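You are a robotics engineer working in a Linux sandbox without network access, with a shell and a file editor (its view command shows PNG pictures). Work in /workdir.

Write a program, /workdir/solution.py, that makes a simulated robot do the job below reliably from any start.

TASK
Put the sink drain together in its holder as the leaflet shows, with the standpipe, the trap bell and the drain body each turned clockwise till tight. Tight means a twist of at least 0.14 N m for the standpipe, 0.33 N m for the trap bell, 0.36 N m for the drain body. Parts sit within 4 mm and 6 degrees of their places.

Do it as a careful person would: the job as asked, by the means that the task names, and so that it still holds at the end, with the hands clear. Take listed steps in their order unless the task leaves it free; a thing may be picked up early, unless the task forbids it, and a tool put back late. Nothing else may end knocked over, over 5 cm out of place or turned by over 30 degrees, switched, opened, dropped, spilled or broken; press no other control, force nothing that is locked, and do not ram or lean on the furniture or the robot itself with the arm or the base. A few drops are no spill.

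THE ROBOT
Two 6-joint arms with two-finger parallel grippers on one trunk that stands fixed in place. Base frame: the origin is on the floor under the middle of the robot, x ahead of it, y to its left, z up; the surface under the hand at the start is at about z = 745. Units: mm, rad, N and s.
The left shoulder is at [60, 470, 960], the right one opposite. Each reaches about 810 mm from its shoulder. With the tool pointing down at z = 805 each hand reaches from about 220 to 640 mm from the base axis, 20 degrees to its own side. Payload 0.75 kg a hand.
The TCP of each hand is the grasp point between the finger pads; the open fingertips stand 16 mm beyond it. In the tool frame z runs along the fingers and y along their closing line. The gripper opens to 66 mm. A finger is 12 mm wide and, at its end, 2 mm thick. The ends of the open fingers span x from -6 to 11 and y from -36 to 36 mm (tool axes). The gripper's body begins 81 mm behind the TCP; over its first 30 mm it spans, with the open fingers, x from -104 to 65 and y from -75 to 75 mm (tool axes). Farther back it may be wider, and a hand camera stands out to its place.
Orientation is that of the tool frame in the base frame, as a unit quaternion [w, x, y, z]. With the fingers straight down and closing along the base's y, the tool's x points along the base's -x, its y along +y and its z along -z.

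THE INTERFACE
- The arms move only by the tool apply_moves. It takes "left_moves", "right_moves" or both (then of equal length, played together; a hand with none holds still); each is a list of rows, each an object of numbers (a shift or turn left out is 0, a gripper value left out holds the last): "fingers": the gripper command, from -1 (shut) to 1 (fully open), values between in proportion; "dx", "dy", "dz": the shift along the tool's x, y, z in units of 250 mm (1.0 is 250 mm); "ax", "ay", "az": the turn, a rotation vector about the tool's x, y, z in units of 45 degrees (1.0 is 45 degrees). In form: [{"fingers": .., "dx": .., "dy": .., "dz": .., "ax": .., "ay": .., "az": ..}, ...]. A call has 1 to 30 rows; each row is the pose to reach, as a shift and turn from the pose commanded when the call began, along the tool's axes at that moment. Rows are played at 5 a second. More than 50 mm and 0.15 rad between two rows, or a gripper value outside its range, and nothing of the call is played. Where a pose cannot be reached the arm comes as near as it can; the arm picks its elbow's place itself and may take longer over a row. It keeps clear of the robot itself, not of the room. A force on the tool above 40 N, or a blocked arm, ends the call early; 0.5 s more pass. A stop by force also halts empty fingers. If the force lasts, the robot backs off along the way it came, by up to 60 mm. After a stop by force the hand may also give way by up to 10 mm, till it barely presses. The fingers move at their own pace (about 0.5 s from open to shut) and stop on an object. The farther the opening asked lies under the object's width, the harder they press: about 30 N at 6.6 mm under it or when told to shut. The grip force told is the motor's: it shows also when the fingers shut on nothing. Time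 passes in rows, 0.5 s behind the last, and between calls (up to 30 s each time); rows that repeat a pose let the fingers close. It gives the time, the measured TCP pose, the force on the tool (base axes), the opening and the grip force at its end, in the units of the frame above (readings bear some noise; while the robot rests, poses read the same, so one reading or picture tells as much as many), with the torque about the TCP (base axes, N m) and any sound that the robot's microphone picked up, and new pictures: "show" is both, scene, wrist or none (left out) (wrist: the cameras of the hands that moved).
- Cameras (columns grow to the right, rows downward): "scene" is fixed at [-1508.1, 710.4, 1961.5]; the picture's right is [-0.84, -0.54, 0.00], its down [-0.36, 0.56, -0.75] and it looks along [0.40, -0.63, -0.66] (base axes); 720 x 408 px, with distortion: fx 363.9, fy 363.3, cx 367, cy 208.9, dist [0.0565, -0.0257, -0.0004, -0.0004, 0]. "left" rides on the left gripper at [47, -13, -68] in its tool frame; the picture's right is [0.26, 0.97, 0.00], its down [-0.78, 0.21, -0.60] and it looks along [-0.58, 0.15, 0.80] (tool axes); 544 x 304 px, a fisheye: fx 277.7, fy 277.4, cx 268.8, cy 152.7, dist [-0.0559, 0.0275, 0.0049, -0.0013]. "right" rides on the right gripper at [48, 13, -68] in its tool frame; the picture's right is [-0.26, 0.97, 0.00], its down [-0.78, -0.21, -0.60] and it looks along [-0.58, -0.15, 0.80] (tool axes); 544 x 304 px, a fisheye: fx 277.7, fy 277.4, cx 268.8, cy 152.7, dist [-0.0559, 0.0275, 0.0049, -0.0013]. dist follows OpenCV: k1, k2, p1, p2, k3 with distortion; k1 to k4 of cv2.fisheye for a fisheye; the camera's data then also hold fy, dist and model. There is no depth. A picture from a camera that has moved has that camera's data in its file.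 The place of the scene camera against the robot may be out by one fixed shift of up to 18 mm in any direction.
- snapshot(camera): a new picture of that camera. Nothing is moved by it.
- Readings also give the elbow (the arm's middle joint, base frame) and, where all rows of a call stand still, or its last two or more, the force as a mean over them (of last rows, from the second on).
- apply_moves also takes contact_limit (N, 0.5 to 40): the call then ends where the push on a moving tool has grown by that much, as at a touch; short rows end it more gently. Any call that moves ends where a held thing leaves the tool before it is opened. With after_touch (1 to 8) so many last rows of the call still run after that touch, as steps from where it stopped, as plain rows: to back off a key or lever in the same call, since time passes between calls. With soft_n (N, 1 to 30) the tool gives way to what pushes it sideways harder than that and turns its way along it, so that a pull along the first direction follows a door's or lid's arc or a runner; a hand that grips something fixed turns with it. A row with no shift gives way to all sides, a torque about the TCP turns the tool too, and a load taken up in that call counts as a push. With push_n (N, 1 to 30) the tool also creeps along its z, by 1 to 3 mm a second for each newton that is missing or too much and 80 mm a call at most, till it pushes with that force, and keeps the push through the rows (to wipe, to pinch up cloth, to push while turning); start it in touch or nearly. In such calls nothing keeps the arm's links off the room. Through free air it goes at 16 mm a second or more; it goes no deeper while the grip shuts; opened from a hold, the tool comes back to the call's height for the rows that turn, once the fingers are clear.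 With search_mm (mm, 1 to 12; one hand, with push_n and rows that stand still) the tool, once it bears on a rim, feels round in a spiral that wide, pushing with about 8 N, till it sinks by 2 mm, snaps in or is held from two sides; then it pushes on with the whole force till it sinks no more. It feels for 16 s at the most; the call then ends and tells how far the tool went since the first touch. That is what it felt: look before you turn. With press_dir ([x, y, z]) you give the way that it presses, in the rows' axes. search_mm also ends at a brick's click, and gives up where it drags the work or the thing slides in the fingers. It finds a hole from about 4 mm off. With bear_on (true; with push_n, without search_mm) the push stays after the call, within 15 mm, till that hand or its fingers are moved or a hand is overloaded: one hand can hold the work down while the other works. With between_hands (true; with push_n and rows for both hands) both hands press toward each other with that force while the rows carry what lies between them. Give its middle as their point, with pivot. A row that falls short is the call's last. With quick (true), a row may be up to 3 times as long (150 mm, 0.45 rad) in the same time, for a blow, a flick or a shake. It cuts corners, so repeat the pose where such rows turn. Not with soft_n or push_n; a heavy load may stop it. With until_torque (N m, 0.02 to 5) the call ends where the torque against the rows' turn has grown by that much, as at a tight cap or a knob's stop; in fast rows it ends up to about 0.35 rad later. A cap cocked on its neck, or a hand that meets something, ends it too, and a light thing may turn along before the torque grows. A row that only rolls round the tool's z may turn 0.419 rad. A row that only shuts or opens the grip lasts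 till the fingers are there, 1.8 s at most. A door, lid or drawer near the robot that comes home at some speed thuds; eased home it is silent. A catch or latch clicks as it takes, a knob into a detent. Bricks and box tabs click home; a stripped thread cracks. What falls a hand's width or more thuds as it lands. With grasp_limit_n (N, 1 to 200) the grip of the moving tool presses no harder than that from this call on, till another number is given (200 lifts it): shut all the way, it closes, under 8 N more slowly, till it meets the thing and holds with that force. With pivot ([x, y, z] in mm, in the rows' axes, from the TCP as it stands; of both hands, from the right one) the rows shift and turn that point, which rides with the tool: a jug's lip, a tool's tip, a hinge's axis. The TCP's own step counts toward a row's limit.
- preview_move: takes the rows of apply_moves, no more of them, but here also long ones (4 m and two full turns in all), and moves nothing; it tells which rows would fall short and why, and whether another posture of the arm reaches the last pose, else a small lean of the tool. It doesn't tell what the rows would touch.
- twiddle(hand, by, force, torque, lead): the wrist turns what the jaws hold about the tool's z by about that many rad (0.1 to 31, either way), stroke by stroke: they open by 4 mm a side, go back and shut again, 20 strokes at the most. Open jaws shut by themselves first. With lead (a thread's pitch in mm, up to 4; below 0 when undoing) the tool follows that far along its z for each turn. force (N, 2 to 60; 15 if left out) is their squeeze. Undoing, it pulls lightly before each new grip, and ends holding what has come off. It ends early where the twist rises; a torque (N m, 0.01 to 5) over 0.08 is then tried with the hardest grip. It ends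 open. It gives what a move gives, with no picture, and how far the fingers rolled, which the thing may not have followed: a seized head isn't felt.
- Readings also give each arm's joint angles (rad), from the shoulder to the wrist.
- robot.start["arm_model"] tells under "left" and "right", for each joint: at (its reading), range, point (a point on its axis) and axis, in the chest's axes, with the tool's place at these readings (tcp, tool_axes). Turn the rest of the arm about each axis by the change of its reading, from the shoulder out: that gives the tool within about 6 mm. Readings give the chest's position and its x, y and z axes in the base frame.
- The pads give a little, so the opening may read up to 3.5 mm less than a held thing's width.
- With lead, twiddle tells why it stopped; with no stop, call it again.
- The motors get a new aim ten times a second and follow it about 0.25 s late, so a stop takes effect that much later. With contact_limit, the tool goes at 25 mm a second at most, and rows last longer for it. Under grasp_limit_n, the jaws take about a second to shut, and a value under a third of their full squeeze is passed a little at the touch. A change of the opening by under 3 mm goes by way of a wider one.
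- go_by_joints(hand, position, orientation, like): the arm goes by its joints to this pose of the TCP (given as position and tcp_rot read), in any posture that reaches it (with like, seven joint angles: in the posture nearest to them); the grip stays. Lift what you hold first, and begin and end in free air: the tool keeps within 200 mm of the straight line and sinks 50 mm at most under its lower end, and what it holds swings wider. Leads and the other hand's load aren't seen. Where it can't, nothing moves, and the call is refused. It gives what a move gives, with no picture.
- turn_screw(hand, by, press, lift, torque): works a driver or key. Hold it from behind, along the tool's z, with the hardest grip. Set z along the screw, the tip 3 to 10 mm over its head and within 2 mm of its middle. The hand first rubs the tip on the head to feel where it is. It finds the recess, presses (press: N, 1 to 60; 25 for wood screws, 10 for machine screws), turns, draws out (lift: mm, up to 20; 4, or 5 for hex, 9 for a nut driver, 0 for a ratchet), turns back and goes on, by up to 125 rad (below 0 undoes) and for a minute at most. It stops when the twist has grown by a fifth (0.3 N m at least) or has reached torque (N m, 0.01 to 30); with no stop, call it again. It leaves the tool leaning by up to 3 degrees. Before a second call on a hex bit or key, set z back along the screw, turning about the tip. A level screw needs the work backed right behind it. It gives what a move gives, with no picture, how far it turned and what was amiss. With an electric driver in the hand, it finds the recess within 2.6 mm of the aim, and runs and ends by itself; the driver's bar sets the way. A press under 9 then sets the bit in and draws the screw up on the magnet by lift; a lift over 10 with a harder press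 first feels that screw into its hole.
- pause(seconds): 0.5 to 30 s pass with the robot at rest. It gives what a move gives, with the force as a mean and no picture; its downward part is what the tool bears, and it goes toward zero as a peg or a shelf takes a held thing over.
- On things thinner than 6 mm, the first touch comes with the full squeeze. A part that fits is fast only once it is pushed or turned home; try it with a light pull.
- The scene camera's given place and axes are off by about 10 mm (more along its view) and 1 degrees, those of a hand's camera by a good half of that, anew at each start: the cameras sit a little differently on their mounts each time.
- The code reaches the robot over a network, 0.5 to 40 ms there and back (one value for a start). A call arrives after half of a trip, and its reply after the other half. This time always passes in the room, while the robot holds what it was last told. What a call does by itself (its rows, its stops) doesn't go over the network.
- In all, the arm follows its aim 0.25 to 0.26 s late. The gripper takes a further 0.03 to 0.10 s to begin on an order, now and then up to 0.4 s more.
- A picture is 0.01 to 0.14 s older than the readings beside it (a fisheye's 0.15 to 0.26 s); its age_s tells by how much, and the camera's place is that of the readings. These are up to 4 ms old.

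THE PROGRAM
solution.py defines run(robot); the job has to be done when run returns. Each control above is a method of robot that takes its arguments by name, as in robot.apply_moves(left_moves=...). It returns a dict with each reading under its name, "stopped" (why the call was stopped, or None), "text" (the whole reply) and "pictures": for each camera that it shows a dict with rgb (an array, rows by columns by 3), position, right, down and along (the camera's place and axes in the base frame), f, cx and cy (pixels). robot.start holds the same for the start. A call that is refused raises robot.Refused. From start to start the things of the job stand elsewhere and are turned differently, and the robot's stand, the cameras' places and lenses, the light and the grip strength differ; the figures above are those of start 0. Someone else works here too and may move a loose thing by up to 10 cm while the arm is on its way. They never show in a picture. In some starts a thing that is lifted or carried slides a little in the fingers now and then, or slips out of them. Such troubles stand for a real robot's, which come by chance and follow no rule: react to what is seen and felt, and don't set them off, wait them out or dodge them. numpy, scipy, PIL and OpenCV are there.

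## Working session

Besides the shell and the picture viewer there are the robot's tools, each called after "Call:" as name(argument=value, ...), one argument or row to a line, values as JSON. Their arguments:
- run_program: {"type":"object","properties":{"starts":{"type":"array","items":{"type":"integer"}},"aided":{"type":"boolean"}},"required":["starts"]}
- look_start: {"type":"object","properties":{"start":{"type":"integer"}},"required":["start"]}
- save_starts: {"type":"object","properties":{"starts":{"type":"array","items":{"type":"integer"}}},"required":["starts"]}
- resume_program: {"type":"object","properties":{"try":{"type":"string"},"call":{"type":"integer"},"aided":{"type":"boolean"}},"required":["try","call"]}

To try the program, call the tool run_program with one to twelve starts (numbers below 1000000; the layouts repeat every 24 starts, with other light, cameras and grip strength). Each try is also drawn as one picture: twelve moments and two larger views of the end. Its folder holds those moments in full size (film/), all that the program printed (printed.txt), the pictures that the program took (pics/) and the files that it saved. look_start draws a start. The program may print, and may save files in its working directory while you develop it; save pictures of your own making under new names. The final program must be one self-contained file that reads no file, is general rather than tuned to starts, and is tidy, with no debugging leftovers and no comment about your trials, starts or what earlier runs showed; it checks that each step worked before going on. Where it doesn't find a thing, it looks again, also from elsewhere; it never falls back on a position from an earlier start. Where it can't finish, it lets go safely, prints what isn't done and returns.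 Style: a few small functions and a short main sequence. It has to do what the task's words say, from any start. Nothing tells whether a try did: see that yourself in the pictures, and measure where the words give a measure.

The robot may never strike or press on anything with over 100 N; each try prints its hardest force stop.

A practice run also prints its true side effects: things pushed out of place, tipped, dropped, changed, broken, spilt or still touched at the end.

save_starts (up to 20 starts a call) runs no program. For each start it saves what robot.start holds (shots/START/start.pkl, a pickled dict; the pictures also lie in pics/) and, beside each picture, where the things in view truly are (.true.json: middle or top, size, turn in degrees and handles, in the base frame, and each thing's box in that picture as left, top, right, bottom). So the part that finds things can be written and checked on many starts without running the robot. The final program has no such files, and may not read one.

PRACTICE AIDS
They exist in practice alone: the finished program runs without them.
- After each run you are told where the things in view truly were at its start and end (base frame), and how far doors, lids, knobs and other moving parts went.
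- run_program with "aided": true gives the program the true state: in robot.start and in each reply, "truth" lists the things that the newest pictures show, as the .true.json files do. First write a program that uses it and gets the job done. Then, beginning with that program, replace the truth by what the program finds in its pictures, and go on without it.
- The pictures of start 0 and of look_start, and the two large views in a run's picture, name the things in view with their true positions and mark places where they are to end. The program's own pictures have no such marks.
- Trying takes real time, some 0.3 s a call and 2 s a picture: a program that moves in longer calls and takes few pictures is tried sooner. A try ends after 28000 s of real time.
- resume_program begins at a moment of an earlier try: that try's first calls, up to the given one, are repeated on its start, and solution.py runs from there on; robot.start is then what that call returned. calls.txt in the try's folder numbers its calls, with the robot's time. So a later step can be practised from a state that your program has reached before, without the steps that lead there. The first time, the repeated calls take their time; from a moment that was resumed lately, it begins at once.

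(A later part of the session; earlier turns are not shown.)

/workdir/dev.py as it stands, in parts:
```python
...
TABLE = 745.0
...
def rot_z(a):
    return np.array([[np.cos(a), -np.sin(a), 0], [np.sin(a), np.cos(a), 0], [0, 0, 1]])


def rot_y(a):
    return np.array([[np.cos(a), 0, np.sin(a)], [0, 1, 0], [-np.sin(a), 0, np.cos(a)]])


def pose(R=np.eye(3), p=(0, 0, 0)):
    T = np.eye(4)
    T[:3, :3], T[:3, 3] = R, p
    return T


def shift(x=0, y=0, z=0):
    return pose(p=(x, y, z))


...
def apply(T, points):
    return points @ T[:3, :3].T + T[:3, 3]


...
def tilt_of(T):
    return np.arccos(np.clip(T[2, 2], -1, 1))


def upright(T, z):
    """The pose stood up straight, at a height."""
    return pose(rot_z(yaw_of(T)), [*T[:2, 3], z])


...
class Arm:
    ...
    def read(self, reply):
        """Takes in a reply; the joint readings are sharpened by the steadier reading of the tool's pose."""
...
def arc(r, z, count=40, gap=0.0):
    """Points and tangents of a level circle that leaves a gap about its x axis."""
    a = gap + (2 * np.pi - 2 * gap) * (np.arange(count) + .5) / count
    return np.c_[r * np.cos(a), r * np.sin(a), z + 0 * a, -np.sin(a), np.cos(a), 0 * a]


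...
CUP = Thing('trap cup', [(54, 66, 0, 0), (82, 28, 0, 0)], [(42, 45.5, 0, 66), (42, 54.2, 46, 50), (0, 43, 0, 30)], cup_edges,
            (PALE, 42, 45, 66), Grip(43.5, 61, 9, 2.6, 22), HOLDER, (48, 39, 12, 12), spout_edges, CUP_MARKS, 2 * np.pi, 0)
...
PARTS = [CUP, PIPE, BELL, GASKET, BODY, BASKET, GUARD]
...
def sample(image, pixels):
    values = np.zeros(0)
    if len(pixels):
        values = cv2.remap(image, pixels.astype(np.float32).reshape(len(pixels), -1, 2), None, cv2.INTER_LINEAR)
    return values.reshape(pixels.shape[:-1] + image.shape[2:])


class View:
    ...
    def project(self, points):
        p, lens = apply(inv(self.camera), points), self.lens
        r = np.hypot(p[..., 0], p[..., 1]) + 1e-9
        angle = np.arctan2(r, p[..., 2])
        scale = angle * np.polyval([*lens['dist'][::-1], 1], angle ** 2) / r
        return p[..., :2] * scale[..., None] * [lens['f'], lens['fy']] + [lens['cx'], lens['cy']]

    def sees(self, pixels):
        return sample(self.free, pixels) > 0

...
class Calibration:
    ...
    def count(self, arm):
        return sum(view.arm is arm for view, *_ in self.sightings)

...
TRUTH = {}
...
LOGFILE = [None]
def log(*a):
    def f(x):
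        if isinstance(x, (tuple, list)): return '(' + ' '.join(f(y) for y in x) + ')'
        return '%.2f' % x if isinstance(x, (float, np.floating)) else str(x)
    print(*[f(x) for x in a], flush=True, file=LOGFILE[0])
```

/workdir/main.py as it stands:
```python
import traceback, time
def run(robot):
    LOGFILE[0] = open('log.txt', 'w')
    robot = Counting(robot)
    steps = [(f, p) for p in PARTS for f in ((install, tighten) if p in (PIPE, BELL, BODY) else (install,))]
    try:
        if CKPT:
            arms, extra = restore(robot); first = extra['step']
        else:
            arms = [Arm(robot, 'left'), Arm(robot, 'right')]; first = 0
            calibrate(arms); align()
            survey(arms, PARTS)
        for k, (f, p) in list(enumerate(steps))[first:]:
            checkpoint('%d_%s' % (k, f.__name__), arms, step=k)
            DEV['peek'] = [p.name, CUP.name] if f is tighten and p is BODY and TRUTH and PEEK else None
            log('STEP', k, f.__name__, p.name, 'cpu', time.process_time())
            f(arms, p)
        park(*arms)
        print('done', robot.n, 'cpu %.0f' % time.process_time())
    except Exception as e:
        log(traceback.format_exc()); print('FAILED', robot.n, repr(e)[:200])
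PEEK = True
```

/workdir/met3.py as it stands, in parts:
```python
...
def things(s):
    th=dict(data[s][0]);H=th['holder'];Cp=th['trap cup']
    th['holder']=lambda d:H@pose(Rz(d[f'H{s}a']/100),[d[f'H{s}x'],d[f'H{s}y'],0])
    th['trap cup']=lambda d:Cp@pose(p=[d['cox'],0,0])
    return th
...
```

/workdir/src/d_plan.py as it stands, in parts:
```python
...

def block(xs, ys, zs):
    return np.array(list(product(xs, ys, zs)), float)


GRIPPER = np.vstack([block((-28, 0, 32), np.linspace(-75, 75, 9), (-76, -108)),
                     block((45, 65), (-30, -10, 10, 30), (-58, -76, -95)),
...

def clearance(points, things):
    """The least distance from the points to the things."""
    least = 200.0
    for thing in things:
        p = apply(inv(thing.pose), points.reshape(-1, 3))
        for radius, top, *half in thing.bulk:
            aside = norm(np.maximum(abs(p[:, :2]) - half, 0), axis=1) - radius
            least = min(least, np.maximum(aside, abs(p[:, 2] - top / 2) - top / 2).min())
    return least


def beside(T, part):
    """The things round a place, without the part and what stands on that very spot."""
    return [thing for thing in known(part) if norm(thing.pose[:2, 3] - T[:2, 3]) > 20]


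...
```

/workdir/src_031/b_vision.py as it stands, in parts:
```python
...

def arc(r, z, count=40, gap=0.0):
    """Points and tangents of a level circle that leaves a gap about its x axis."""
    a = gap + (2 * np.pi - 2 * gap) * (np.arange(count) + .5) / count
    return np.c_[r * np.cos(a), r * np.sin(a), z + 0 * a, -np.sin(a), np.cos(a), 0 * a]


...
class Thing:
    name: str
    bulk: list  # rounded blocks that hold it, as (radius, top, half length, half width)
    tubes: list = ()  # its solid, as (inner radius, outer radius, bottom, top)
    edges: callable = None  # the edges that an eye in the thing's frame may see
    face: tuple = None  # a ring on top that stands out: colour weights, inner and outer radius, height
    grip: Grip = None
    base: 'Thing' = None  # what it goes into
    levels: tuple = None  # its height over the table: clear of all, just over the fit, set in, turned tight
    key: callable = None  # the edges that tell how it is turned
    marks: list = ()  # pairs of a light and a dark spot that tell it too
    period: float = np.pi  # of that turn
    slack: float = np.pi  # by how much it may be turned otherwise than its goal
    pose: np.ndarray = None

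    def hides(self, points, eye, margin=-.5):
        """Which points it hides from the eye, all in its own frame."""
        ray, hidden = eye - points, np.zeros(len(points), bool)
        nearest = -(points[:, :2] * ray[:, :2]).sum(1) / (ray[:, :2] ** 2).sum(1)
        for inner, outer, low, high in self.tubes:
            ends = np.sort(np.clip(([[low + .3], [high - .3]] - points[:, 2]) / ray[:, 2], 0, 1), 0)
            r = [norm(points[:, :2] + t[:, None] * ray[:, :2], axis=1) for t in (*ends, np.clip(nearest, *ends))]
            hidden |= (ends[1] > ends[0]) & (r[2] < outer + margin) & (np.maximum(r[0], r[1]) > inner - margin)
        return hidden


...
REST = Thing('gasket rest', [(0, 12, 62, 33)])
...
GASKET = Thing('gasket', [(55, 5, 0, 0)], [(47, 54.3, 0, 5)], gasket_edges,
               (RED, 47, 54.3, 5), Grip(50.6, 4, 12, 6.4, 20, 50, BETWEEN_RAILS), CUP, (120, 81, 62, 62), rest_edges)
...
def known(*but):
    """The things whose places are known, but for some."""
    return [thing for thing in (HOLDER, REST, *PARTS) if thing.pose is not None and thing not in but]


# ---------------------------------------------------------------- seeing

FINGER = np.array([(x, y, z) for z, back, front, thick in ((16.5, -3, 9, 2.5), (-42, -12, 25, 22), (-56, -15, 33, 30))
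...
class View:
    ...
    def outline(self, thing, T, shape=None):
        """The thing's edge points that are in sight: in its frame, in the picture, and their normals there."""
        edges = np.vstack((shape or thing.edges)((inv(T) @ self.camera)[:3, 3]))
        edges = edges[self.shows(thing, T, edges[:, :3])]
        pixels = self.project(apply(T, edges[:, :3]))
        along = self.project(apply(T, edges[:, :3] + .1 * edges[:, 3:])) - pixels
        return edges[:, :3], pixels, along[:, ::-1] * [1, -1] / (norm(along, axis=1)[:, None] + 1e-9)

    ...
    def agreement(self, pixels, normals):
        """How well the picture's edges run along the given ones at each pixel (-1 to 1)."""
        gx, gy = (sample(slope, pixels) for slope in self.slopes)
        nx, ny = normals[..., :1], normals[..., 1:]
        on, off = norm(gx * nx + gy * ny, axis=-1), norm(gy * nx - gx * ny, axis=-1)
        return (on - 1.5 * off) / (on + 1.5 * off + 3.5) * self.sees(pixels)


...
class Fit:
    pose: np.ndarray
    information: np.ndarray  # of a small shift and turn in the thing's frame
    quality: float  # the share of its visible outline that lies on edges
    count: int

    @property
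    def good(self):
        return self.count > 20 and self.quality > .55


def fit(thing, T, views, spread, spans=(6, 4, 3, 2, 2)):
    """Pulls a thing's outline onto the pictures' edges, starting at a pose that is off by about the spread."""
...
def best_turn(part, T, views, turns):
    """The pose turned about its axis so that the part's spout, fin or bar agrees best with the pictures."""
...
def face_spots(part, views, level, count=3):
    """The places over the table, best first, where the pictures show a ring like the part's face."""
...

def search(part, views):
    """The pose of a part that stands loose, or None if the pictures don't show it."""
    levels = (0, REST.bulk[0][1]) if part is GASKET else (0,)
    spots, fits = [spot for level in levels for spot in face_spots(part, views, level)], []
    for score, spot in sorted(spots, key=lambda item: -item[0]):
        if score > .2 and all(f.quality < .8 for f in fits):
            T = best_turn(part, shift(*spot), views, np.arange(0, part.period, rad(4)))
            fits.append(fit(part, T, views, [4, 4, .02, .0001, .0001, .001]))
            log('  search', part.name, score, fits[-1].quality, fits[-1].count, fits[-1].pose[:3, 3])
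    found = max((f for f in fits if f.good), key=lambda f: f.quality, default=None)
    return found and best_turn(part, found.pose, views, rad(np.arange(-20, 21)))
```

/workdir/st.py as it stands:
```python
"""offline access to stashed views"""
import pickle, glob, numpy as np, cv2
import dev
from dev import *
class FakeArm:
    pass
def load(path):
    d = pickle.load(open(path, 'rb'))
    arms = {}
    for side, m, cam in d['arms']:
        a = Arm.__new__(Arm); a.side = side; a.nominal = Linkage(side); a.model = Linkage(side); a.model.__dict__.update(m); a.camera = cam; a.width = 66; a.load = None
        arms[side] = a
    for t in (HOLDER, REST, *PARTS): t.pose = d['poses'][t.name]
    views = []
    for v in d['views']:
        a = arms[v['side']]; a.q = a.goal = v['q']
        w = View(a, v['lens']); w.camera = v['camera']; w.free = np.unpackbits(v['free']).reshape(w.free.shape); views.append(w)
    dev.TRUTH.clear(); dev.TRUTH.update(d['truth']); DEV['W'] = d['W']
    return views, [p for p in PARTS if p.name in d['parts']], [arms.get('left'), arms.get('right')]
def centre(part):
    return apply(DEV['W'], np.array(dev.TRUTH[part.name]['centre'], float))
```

View /workdir/v/a.png

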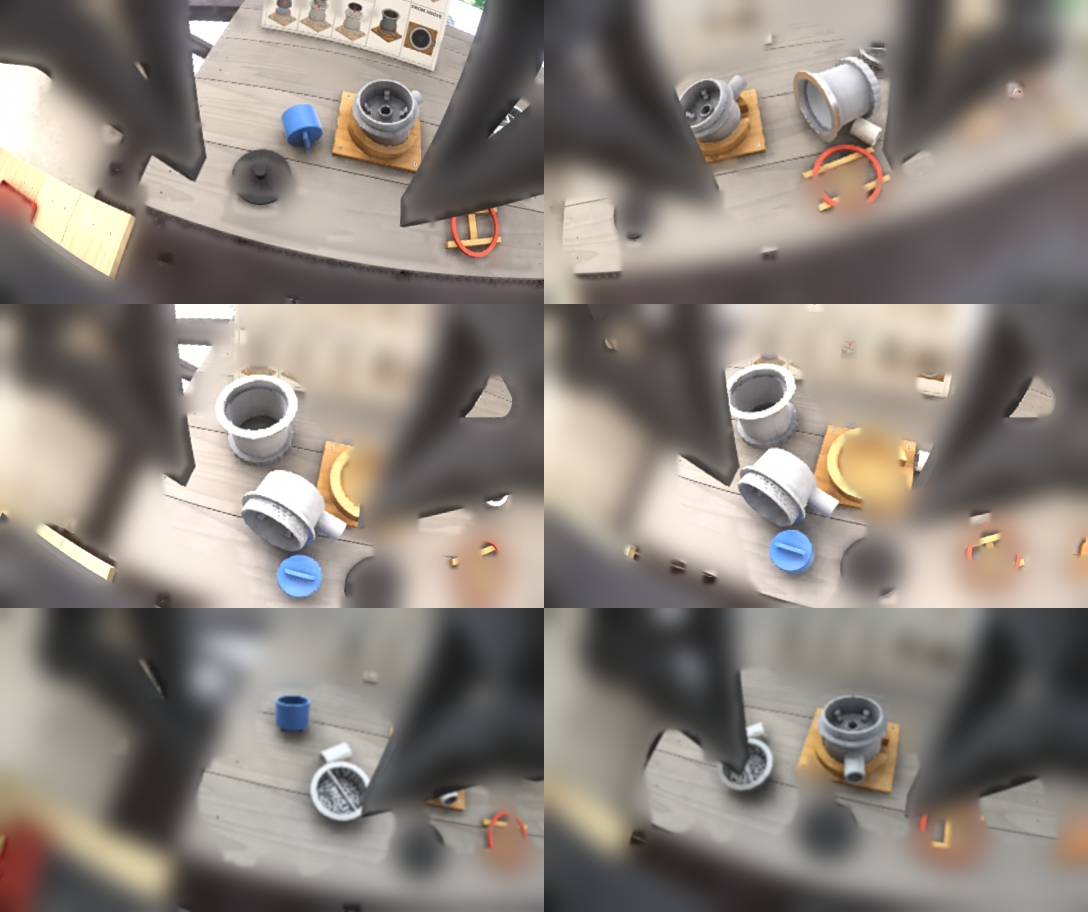

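```bash
cd /workdir; cat > tum3.py <<'E'
from st import *
out = {**pickle.load(open('/tmp/c1.pkl','rb')), **pickle.load(open('/tmp/c2.pkl','rb'))}
def standout(view, part, T):
    tint, inner, outer, height = part.face
    on = view.project(apply(T, arc((inner + outer) / 2, height - 1, 16)[:, :3]))
    off = view.project(T[:3, 3] + arc(outer + 40, 0, 16)[:, :3])
    if view.sees(on).mean() < .7: return np.nan
    a, b = (np.median(np.log(sample(view.image, p) + 12) @ tint) for p in (on, off))
    return np.tanh((a - b) / .25)
for (s, name), res in out.items():
    views, parts, arms = load(glob.glob(f'/workdir/runs/033_start{s}/s*_drop_*.pkl')[0])
    part = [p for p in PARTS if p.name == name][0]; c = centre(part); R = []
    for score, f in res:
        col = np.nansum([standout(v, part, f.pose) for v in views[:6]]) / max(1, np.isfinite([standout(v, part, f.pose) for v in views[:6]]).sum())
        mid = apply(f.pose, np.array([14 * (part is CUP), 0, part.bulk[0][1] / 2]))
        hull = np.vstack([arc(o, z, 16)[:, :3] for _, o, *ends in part.tubes for z in ends]); low = apply(f.pose, hull)[:, 2].min() - TABLE
        R.append((f.quality * f.count / (f.count + 40) + .15 * col - .02 * max(0, -low - 3), col, f.quality, f.count, norm(mid - c), np.degrees(tilt_of(f.pose)), low))
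    R.sort(reverse=True)
    print(s, name[-4:], dev.TRUTH[name]['tilt'], ' | '.join('%.2f c%.1f q%.2f n%d e%.0f t%.0f l%.0f' % r for r in R[:2]), '|| false', ['%.2f c%.1f q%.2f n%d e%.0f t%.0f l%.0f' % r for r in R if r[4] > 10][:1])
E
python3 tum3.py
```

```text
25  cup 14 0.90 c0.7 q0.85 n581 e1 t15 l11 | 0.88 c0.8 q0.82 n581 e1 t15 l11 || false ['0.57 c-0.0 q0.63 n397 e204 t94 l8']
25 pipe 89 0.70 c0.7 q0.66 n335 e155 t99 l25 | 0.65 c0.2 q0.72 n241 e153 t49 l13 || false ['0.70 c0.7 q0.66 n335 e155 t99 l25']
25 bell 90 0.92 c1.0 q0.90 n243 e15 t89 l1 | 0.88 c1.0 q0.83 n285 e1 t91 l0 || false ['0.92 c1.0 q0.90 n243 e15 t89 l1']
25 body 86 0.73 c-0.0 q0.82 n352 e1 t87 l1 | 0.62 c0.1 q0.67 n384 e145 t33 l11 || false ['0.62 c0.1 q0.67 n384 e145 t33 l11']
35  cup 13 0.75 c0.8 q0.68 n514 e4 t16 l12 | 0.75 c0.8 q0.68 n512 e4 t16 l12 || false ['0.53 c0.4 q0.52 n344 e159 t42 l3']
35 pipe 89 0.68 c0.2 q0.77 n207 e36 t54 l16 | 0.57 c0.2 q0.63 n219 e59 t83 l4 || false ['0.68 c0.2 q0.77 n207 e36 t54 l16']
24  cup 80 0.77 c0.2 q0.78 n689 e19 t80 l-1 | 0.69 c1.0 q0.85 n78 e176 t93 l-4 || false ['0.77 c0.2 q0.78 n689 e19 t80 l-1']
24 pipe 89 0.77 c0.8 q0.82 n179 e13 t58 l-4 | 0.75 c0.9 q0.80 n164 e4 t93 l-5 || false ['0.77 c0.8 q0.82 n179 e13 t58 l-4']
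28 pipe 89 0.87 c0.9 q0.84 n289 e3 t88 l-4 | 0.82 c0.6 q0.81 n348 e2 t91 l-2 || false ['0.79 c0.9 q0.74 n305 e12 t70 l-2']
6 pipe 89 0.84 c1.0 q0.93 n123 e2 t89 l-3 | 0.84 c1.0 q0.92 n123 e2 t89 l-3 || false ['0.66 c0.8 q0.67 n157 e132 t97 l23']
6 body 22 0.85 c1.0 q0.78 n349 e2 t22 l-2 | 0.83 c1.0 q0.76 n347 e1 t22 l-2 || false ['0.57 c1.0 q0.47 n346 e14 t26 l2']
31 bell 90 0.81 c1.0 q0.72 n385 e3 t91 l-2 | 0.68 c1.0 q0.68 n323 e20 t80 l-6 || false ['0.68 c1.0 q0.68 n323 e20 t80 l-6']
31 body 86 0.59 c0.1 q0.64 n346 e93 t35 l25 | 0.59 c-0.5 q0.83 n158 e5 t84 l-3 || false ['0.59 c0.1 q0.64 n346 e93 t35 l25']
33 pipe 89 0.85 c1.0 q0.89 n156 e2 t89 l-2 | 0.68 c0.8 q0.79 n252 e218 t43 l-9 || false ['0.68 c0.8 q0.79 n252 e218 t43 l-9']
33 body 65 0.83 c0.3 q0.86 n458 e1 t66 l-2 | 0.62 c0.2 q0.64 n432 e113 t40 l22 || false ['0.62 c0.2 q0.64 n432 e113 t40 l22']
3 pipe 89 0.80 c0.8 q0.83 n184 e3 t86 l1 | 0.80 c0.8 q0.83 n184 e3 t86 l1 || false ['0.72 c0.9 q0.64 n388 e148 t73 l49']
3 bell 90 0.90 c1.0 q0.91 n180 e14 t89 l2 | 0.84 c1.0 q0.83 n205 e1 t91 l2 || false ['0.90 c1.0 q0.91 n180 e14 t89 l2']
29 pipe 89 0.76 c1.0 q0.76 n163 e132 t75 l-1 | 0.71 c0.8 q0.65 n382 e167 t99 l9 || false ['0.76 c1.0 q0.76 n163 e132 t75 l-1']
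34 pipe 89 0.87 c1.0 q0.83 n263 e1 t87 l-1 | 0.85 c0.8 q0.82 n294 e2 t89 l1 || false ['0.61 c0.2 q0.71 n184 e87 t55 l44']
```

```bash
cd /workdir; python3 - <<'E'
def sub(path, old, new, count=1):
    t=open(path).read()
    assert t.count(old)>=1, (path, old)
    open(path,'w').write(t.replace(old,new,count))
B='src/b_vision.py'
sub(B,'''    def hides(self, points, eye, margin=-.5):''','''    @property
    def hull(self):
        return np.vstack([arc(outer, z, 24)[:, :3] for _, outer, *ends in self.tubes for z in ends])

    def hides(self, points, eye, margin=-.5):''')
sub(B,'''# ---------------------------------------------------------------- seeing
''','''def clearance(points, things):
    """The least distance from the points to the things."""
    least = 200.0
    for thing in things:
        p = apply(inv(thing.pose), points.reshape(-1, 3))
        for radius, top, *half in thing.bulk:
            aside = norm(np.maximum(abs(p[:, :2]) - half, 0), axis=1) - radius
            least = min(least, np.maximum(aside, abs(p[:, 2] - top / 2) - top / 2).min())
    return least


# ---------------------------------------------------------------- seeing
''')
t=open('src/d_plan.py').read()
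i=t.index('def clearance('); j=t.index('def beside(')
open('src/d_plan.py','w').write(t[:i]+t[j:])
t=open(B).read()
i=t.index('def search(')
t=t[:i]+'''def standing(part, views):
    """Fits of a part where it may stand upright."""
    levels = (0, REST.bulk[0][1]) if part is GASKET else (0,)
    spots = [spot for level in levels for spot in face_spots(part, views, level)]
    for score, spot in sorted(spots, key=lambda item: -item[0]):
        if score > .2:
            T = best_turn(part, shift(*spot), views, np.arange(0, part.period, rad(4)))
            yield fit(part, T, views, [4, 4, .02, .0001, .0001, .001])


def fallen(part, views):
    """Fits of a part where it may lie or lean, square by square round the place where it was lost."""
    squares = [*part.last[:2], TABLE] + block(range(-180, 181, 60), range(-180, 181, 60), [0])
    moves, centred = block(range(-30, 31, 4), range(-30, 31, 4), [0]), shift(z=-part.bulk[0][1] / 2)
    for square in sorted(squares, key=lambda square: norm(square - part.last)):
        view = max(views, key=lambda v: v.sees(v.project(square + 2 * moves)).mean() - norm(v.camera[:3, 3] - square) / 1500)
        props = [thing.pose[2, 3] + thing.bulk[0][1] - TABLE for thing in known(part)
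                 if norm(thing.pose[:2, 3] - square[:2]) < thing.bulk[-1][0] + part.bulk[0][0] + 60]
        tilts, tries = [(0, 1), (88, 24)] + [(15, 6), (30, 12), (60, 16)] * bool(props), []
        for R in (rot_z(2 * np.pi * k / count) @ rot_y(rad(tilt)) for tilt, count in tilts for k in range(count)):
            for height in np.arange(0, max(props, default=1), 25):
                middle = square + [0, 0, height - apply(pose(R) @ centred, part.hull)[:, 2].min()]
                T = pose(R, middle) @ centred
                _, pixels, normals = view.outline(part, T)
                if len(pixels) > 20:
                    steps = view.project(middle + moves) - view.project(middle)
                    scores = view.agreement(pixels + steps[:, None], normals).sum(1) / (len(pixels) + 30)
                    tries.append((scores.max(), shift(*moves[scores.argmax()]) @ T))
        for _, T in sorted(tries, key=lambda item: -item[0])[:5]:
            for some in [view], views:
                T = fit(part, T, some, [10, 10, 15, .2, .2, .001], (8, 6, 4, 3)).pose
            found = fit(part, best_turn(part, T, views, np.arange(0, part.period, rad(6))), views, [4, 4, 4, .1, .1, .001], (4, 3, 2, 2))
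            hull = apply(found.pose, part.hull)
            if (abs(hull[:, 2].min() - TABLE) < 5 and not rad(5) < tilt_of(found.pose) < rad(76)) or clearance(hull, known(part)) < 4:
                yield found


def likeness(part, found, views):
    """How much a fit looks like the part, by its outline and its colour."""
    tint, inner, outer, height = part.face
    on = apply(found.pose, arc((inner + outer) / 2, height - 1, 16)[:, :3] if inner else arc(2, part.bulk[0][1] - 4, 4)[:, :3])
    around, stands_out = on.mean(0) + arc(outer + 40, 0, 16)[:, :3], [0]
    for view in views:
        if view.sees(view.project(on)).mean() > .7:
            a, b = (np.median(np.log(sample(view.image, view.project(points)) + 12) @ tint) for points in (on, around))
            stands_out.append(np.tanh((a - b) / .25))
    return found.quality * found.count / (found.count + 40) + .2 * np.mean(stands_out)


def search(part, views, fits):
    """The pose of the part by the best of the fits, or None if the pictures don't show it."""
    best, most = None, .55
    for found in filter(lambda found: found.good, fits):
        score = likeness(part, found, views)
        log('  search', part.name, score, found.quality, found.count, found.pose[:3, 3], np.degrees(tilt_of(found.pose)))
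        if score > most:
            best, most = best_turn(part, found.pose, views, rad(np.arange(-20, 21))), score
        if most > .9:
            break
    return best
'''
t=t.replace('''    pose: np.ndarray = None
''','''    pose: np.ndarray = None
    last: np.ndarray = None  # where it was when it got lost
''',1)
t=t.replace('''def arc(r, z, count=40''','''def block(xs, ys, zs):
    return np.array(list(product(xs, ys, zs)), float)


def arc(r, z, count=40''',1)
open(B,'w').write(t)
sub('src/d_plan.py','''def block(xs, ys, zs):
    return np.array(list(product(xs, ys, zs)), float)


''','')
E
./mk.sh main.py; cat > tum5.py <<'E'
from st import *
import time, itertools
LOGFILE[0] = open('/dev/null', 'w')
rng = np.random.default_rng(0); out = {}
for s in map(int, sys.argv[2:]) if (sys := __import__('sys')) else 0:
    views, parts, arms = load(glob.glob(f'/workdir/runs/033_start{s}/s*_drop_*.pkl')[0])
    views = views[:6]
    for part in parts:
        t = dev.TRUTH[part.name]
        if t['tilt'] < 5 and t['centre'][2] > 700:
            part.pose = search(part, views, standing(part, views))
            if part.pose is None: print(s, part.name, 'UPRIGHT NOT FOUND', t['centre'])
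    for part in sorted(parts, key=lambda p: -p.bulk[0][1]):
        t = dev.TRUTH[part.name]
        if not 5 < t['tilt'] < 120 or t['centre'][2] < 700: continue
        c = centre(part); a = rng.uniform(0, 7); part.last = c + [70 * np.cos(a), 70 * np.sin(a), 0]
        R = []; t0 = time.process_time(); fits = []
        for f in itertools.chain(standing(part, views), fallen(part, views)):
            if f.good:
                mid = apply(f.pose, np.array([14 * (part is CUP), 0, part.bulk[0][1] / 2])); fits.append(f)
                R.append((likeness(part, f, views), f.quality, f.count, norm(mid - c), np.degrees(tilt_of(f.pose))))
                if R[-1][0] > .9: break
        R.sort(reverse=True); out[s, part.name] = fits
        part.pose = search(part, views, fits)
        print(s, part.name[-4:], t['tilt'], '%.0fs' % (time.process_time() - t0), ' | '.join('%.2f q%.2f n%d e%.0f t%.0f' % r for r in R[:2]), '|| false', ['%.2f q%.2f n%d e%.0f t%.0f' % r for r in R if r[3] > 10][:1], flush=True)
pickle.dump(out, open(sys.argv[1], 'wb'))
E
(OMP_NUM_THREADS=1 python3 tum5.py /tmp/c1.pkl 25 35 24 28 > /tmp/t1.txt 2>&1 &  OMP_NUM_THREADS=1 python3 tum5.py /tmp/c2.pkl 6 31 33 3 29 34 > /tmp/t2.txt 2>&1; wait); cat /tmp/t1.txt /tmp/t2.txt
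```

```text
Still running in the background as job /tmp/bash_jobs.1000/205afa07a337 (pid 6774).
```

```bash
cd /workdir; ps aux | grep -E "python|tum5" | head; cat /tmp/t1.txt /tmp/t2.txt 2>/dev/null | head -80; wc -l src/*.py
```

```text
agent     6907  0.0  0.0   4320  2700 ?        S    01:55   0:00 grep -E python|tum5
25 body 86 35s 0.82 q0.70 n548 e167 t100 | 0.81 q0.70 n539 e167 t100 || false ['0.82 q0.70 n548 e167 t100']
25  cup 14 193s 0.88 q0.85 n581 e1 t15 | 0.87 q0.83 n582 e1 t15 || false ['0.63 q0.58 n457 e63 t93']
25 bell 90 8s 0.92 q0.90 n243 e15 t89 | 0.88 q0.83 n285 e1 t91 || false ['0.92 q0.90 n243 e15 t89']
25 pipe 89 56s 0.58 q0.72 n151 e256 t37 | 0.57 q0.79 n92 e203 t93 || false ['0.58 q0.72 n151 e256 t37']
35  cup 13 200s 0.74 q0.69 n513 e3 t16 | 0.73 q0.68 n514 e2 t16 || false ['0.56 q0.58 n484 e72 t42']
35 pipe 89 32s 0.64 q0.77 n104 e45 t62 | 0.56 q0.71 n160 e76 t102 || false ['0.64 q0.77 n104 e45 t62']
6 body 22 50s 0.81 q0.76 n347 e1 t22 | 0.81 q0.76 n347 e1 t22 || false ['0.74 q0.68 n500 e285 t92']
6 pipe 89 42s 0.82 q0.92 n123 e2 t89 | 0.82 q0.91 n123 e3 t89 || false ['0.72 q0.81 n115 e168 t100']
31 body 86 41s 0.67 q0.83 n158 e4 t84 | 0.64 q0.81 n160 e4 t84 || false ['0.45 q0.75 n60 e129 t59']
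31 bell 90 128s 0.81 q0.72 n369 e3 t91 | 0.81 q0.72 n368 e3 t91 || false ['0.59 q0.60 n242 e162 t37']
33 body 65 45s 0.80 q0.86 n458 e1 t66 | 0.73 q0.79 n454 e1 t65 || false ['0.63 q0.61 n373 e240 t35']
33 pipe 89 28s 0.86 q0.89 n156 e2 t89 | 0.85 q0.89 n155 e2 t89 || false ['0.76 q0.70 n281 e323 t91']
3 bell 90 24s 0.90 q0.92 n175 e14 t89 | 0.63 q0.58 n222 e14 t0 || false ['0.90 q0.92 n175 e14 t89']
3 pipe 89 40s 0.83 q0.84 n184 e3 t86 | 0.73 q0.79 n168 e3 t94 || false ['0.71 q0.74 n150 e73 t55']
29 pipe 89 35s 0.76 q0.66 n398 e212 t99 | 0.74 q0.64 n393 e306 t99 || false ['0.76 q0.66 n398 e212 t99']
34 pipe 89 47s 0.89 q0.83 n293 e2 t89 | 0.88 q0.81 n294 e2 t89 || false ['0.76 q0.65 n354 e140 t91']
  268 src/a_core.py
  398 src/b_vision.py
   97 src/c_calib.py
  172 src/d_plan.py
  312 src/e_task.py
   76 src/y_dev.py
    8 src/z_log.py
 1331 total
```

```bash
cd /workdir; cat src/a_core.py
```

```text
"""Assembles the sink drain in its holder with two soft arms, guided by the hand cameras.

Poses are 4 x 4 matrices in the base frame (mm, rad). A part's frame lies in the middle of its
underside, with z up and x along its spout or bar.
"""
from contextlib import suppress
from dataclasses import dataclass
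from itertools import product

import cv2
import numpy as np
from numpy import radians as rad
from numpy.linalg import inv, norm
from scipy.optimize import least_squares
from scipy.spatial.distance import cdist
from scipy.spatial.transform import Rotation

TABLE = 745.0


class Failure(Exception):
    """A step could not be done."""


# ---------------------------------------------------------------- geometry

def rot_z(a):
    return np.array([[np.cos(a), -np.sin(a), 0], [np.sin(a), np.cos(a), 0], [0, 0, 1]])


def rot_y(a):
    return np.array([[np.cos(a), 0, np.sin(a)], [0, 1, 0], [-np.sin(a), 0, np.cos(a)]])


def pose(R=np.eye(3), p=(0, 0, 0)):
    T = np.eye(4)
    T[:3, :3], T[:3, 3] = R, p
    return T


def shift(x=0, y=0, z=0):
    return pose(p=(x, y, z))


def spin(a):
    return pose(rot_z(a))


def from_vec(v):
    """The pose for a shift and a rotation vector."""
    return pose(cv2.Rodrigues(np.array(v[3:], float))[0], v[:3])


def to_vec(T):
    return np.r_[T[:3, 3], Rotation.from_matrix(T[:3, :3]).as_rotvec()]


def apply(T, points):
    return points @ T[:3, :3].T + T[:3, 3]


def wrap(a):
    return (a + np.pi) % (2 * np.pi) - np.pi


def yaw_of(T):
    return np.arctan2(T[1, 0], T[0, 0])


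def tilt_of(T):
    return np.arccos(np.clip(T[2, 2], -1, 1))


def upright(T, z):
    """The pose stood up straight, at a height."""
    return pose(rot_z(yaw_of(T)), [*T[:2, 3], z])


def circling(T, centre, angle, sink=0.0):
    """The poses on the way round the vertical through a point."""
    return [shift(*centre) @ spin(angle * f) @ shift(*-centre) @ shift(z=-sink * f) @ T
            for f in np.linspace(0, 1, int(abs(angle) / .08) + 2)[1:]]


def leaning(heading, lean):
    """The tool's axes with the fingers down, leaning forward toward the heading."""
    return rot_z(heading) @ rot_y(np.pi - lean)


# ---------------------------------------------------------------- arms

class Linkage:
    """An arm's kinematics. Its errors: joint offsets, shoulder place, link lengths, camera mount."""
    SPREAD = np.r_[rad([.8, .6, .6, 2.5, 2.5, 3.5]), [1.5, 1.5, 2], [.7, .7, .7], [4.5, 4.5, 9], rad([.6, .6, .6])]

    def __init__(self, side, errors=np.zeros(18)):
        self.offsets, self.mount = errors[:6], from_vec(errors[12:])
        self.shoulder = [60, 470 if side == 'left' else -470, 960] + errors[6:9]
        self.upper, self.fore, self.hand = [300, 300, 199.7] + errors[9:12]

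    def forward(self, q):
        q = q + self.offsets
        upper = rot_z(q[0]) @ rot_y(q[1])
        fore = upper @ rot_y(q[2])
        R = fore @ rot_z(q[3]) @ rot_y(q[4]) @ rot_z(q[5])
        return pose(R, self.shoulder + upper @ [60, 0, self.upper] + fore[:, 2] * self.fore + R[:, 2] * self.hand)

    def inverse(self, T, reach=602):
        """The joint angles for a tool pose, or None if it is out of reach."""
        wrist = T[:3, 3] - self.hand * T[:3, 2] - self.shoulder
        if not 230 < norm(wrist) < reach:
            return None
        upper, crank = np.hypot(60, self.upper), np.arctan2(60, self.upper)
        bend = np.arccos(min(1, (wrist @ wrist - upper ** 2 - self.fore ** 2) / (2 * upper * self.fore)))
        rise = np.arctan2(norm(wrist[:2]), wrist[2]) - np.angle(upper + self.fore * np.exp(1j * bend))
        waist = np.arctan2(wrist[1], wrist[0])
        M = (rot_z(waist) @ rot_y(rise + bend)).T @ T[:3, :3]
        q = np.array([waist, rise - crank, bend + crank, np.arctan2(M[1, 2], M[0, 2]),
                      np.arccos(M[2, 2]), np.arctan2(M[2, 1], -M[2, 0])]) - self.offsets
        inside = q[1] < 1.15 and abs(q[3]) < 1.7 and .25 < q[4] < 2.1 and abs(q[5]) < 2.85
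        return q if inside else None


class Arm:
    """One arm. It keeps track of its command and of how far beyond its goal each joint must be sent."""
    PLAY = np.array([2.5, 18, 6, 3, 3, 3]) * 1e-3  # half the slack that friction gives each joint
    SAG = np.array([0, 28, 6, 0, 0, 0]) * 1e-3
    LEVER = np.array([600, 600, 350, 200, 200, 60])

    def __init__(self, robot, side):
        self.robot, self.side = robot, side
        self.nominal = self.model = Linkage(side)
        self.signs = np.array([-1, 1, 1, -1, 1, -1]) if side == 'left' else np.ones(6)
        self.read(robot.start)
        self.camera = inv(self.nominal.forward(self.q)) @ camera_pose(robot.start['pictures'][side])
        self.lead = np.array([-self.PLAY, self.PLAY]) - self.SAG
        self.way = np.zeros(6, int)
        self.load, self.held = None, None  # the part that it carries, and that part's pose in the tool's frame
        self.command, self.goal, self.drifted = self.q, self.q, True
        self.reset()

    @property
    def tool(self):
        return self.model.forward(self.q)

    @property
    def aim(self):
        return self.model.forward(self.goal)

    @property
    def twist(self):
        """The torque with which the hand turns something clockwise."""
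        return -np.dot(self.reply[self.side + '_moment'], self.tool[:3, 2])

    def holds(self, grip):
        return max(.7, grip.width - 3.5) < self.width < grip.width + 3.5

    def read(self, reply):
        """Takes in a reply; the joint readings are sharpened by the steadier reading of the tool's pose."""
        self.reply, self.width = reply, reply[self.side + '_gripper_width']
        q = np.delete(reply[self.side + '_joint angles'], 2) * self.signs
        turn = Rotation.from_quat(np.roll(reply[self.side + '_tcp_rot'], -1)).as_matrix()
        back = inv(pose(turn, reply[self.side + '_position']))
        miss = [to_vec(back @ self.nominal.forward(q + d)) / [.15, .15, .15, .001, .001, .001]
                for d in np.r_[np.zeros((1, 6)), np.eye(6) * .001]]
        J = (miss[1:] - miss[0]).T
        self.q = q - .001 * np.linalg.solve(J.T @ J + np.eye(6), J.T @ miss[0])

    def reset(self):
        """Makes the command known again, by an absolute move to where the arm stands."""
        command = self.q + self.lead.mean(0)
        T = self.nominal.forward(command)
        with suppress(self.robot.Refused):
            self.read(self.robot.go_by_joints(
                hand=self.side, position=T[:3, 3].tolist(), like=np.insert(command * self.signs, 2, 0).tolist(),
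                orientation=np.roll(Rotation.from_matrix(T[:3, :3]).as_quat(), 1).tolist()))
            self.command, self.goal, self.drifted = command, self.q, False

    def spaced(self, commands):
        """The commands, with more between them where a step would be too fast."""
        for a, b in zip([self.command, *commands], commands):
            way = [self.nominal.forward(q) for q in np.linspace(a, b, 2 + int(abs(b - a).max() / .15))]
            steps = [to_vec(inv(S) @ T) for S, T in zip(way, way[1:])]
            count = 1 + int(len(steps) * max(max(norm(v[:3]) / 30, norm(v[3:]) / .11) for v in steps))
            yield from np.linspace(a, b, count + 1)[1:]

    def send(self, commands, width=None, **options):
        """Plays joint commands as rows; tells whether all of them were played."""
        commands = list(self.spaced(commands))
        for first in range(0, len(commands), 30):
            back, rows = inv(self.nominal.forward(self.command)), []
            for q in commands[first:first + 30]:
                step = to_vec(back @ self.nominal.forward(q)) / ([250] * 3 + [np.pi / 4] * 3)
                rows.append(dict(zip(('dx', 'dy', 'dz', 'ax', 'ay', 'az'), step.tolist())))
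                if width is not None:
                    rows[-1]['fingers'] = min(1.0, width / 33 - 1)
            self.read(self.robot.apply_moves(**{self.side + '_moves': rows}, **options))
            self.command, cut = q, self.reply['stopped'] or 'out of reach' in self.reply['text']
            if cut:
                log('cut short', self.side, self.reply['stopped'], [k for k in self.reply['text'].split('\n') if 'reach' in k], self.q, commands[0], commands[-1], DEV['robot'].n)
                self.command, self.goal, self.drifted = self.q, self.q, True
            if self.load and self.width < max(.7, self.load.grip.width - 3.5):
                lost, self.load = self.load, None
                raise Failure(f'the {lost.name} has slipped out of the fingers')
            if cut:
                return False
        return True

    def follow(self, goals, free=True, width=None, **options):
        """Moves through joint goals, leading each joint by its friction. In free air it learns that lead."""
        before, commands, moving = self.q, [], np.zeros(6, bool)
        for q in goals:
            go = abs(q - self.goal) * self.LEVER > .5
            self.way, self.goal, moving = np.where(go, q > self.goal, self.way), np.where(go, q, self.goal), moving | go
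            commands.append(q + np.where(moving, self.lead[self.way, range(6)], self.lead.mean(0)))
        last = commands[-1]
        commands = [*np.linspace(self.command, commands[0], 4)[1:-1], *commands, last, last]
        if free:  # with no load on their friction, the joints don't creep
            commands += [*np.linspace(last, self.goal + self.lead.mean(0), 4)[1:]]
        done = self.send(commands, width, **options)
        if done and free:
            self.learn(last - self.q, abs(self.q - before), moving & (not self.drifted))
            self.goal = self.q
        return done

    def learn(self, lead, moved, asked):
        """Notes how far the command led the joints that were asked to move."""
        sign, now, back = 2 * self.way - 1, (self.way, range(6)), (1 - self.way, range(6))
        news = lead - self.lead[now]
        self.lead[now] += news * (asked & ((moved > .001) | (news * sign > 0))) * np.where(moved > .012, 1, .7)
        self.lead[back] = np.where(asked & (moved > .06), lead - 1.8 * self.PLAY * sign, self.lead[back])
        self.lead = np.clip(self.lead, -self.SAG - 2 * self.PLAY - .008, -self.SAG + 2 * self.PLAY + .008)

    def solve(self, T):
        q = self.model.inverse(T, 604.5)
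        if q is None:
            raise Failure(f'the {self.side} arm cannot reach {T[:3, 3].round()}')
        return q

    def swing(self, T, **options):
        """Goes to a pose with all joints turning evenly."""
        return self.trace([T], **options)

    def line(self, T, step=12, **options):
        """Goes to a pose in a straight line, by so many mm a row."""
        start = self.aim
        v = to_vec(inv(start) @ T)
        count = int(max(norm(v[:3]) / step, norm(v[3:]) / .08)) + 1
        return self.trace([start @ from_vec(v * (k + 1) / count) for k in range(count)], **options)

    def trace(self, poses, **options):
        return self.follow([self.solve(T) for T in poses], **options)

    def settle(self, T, tolerance=.9):
        """Corrects the command in free air till the tool stands at the pose; its height counts half."""
        for k in range(9):
            miss = np.r_[(self.tool - T)[:3, 3] * [1, 1, .5], 60 * to_vec(inv(T) @ self.tool)[3:]]
            if norm(miss) < tolerance + .1 * k:
                break
            self.swing(T)

    def fingers(self, width, **options):
        self.send([self.command] * 3, width, **options)

    def look(self):
        self.send([self.command], show='wrist')
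        return View(self, self.reply['pictures'][self.side])
```

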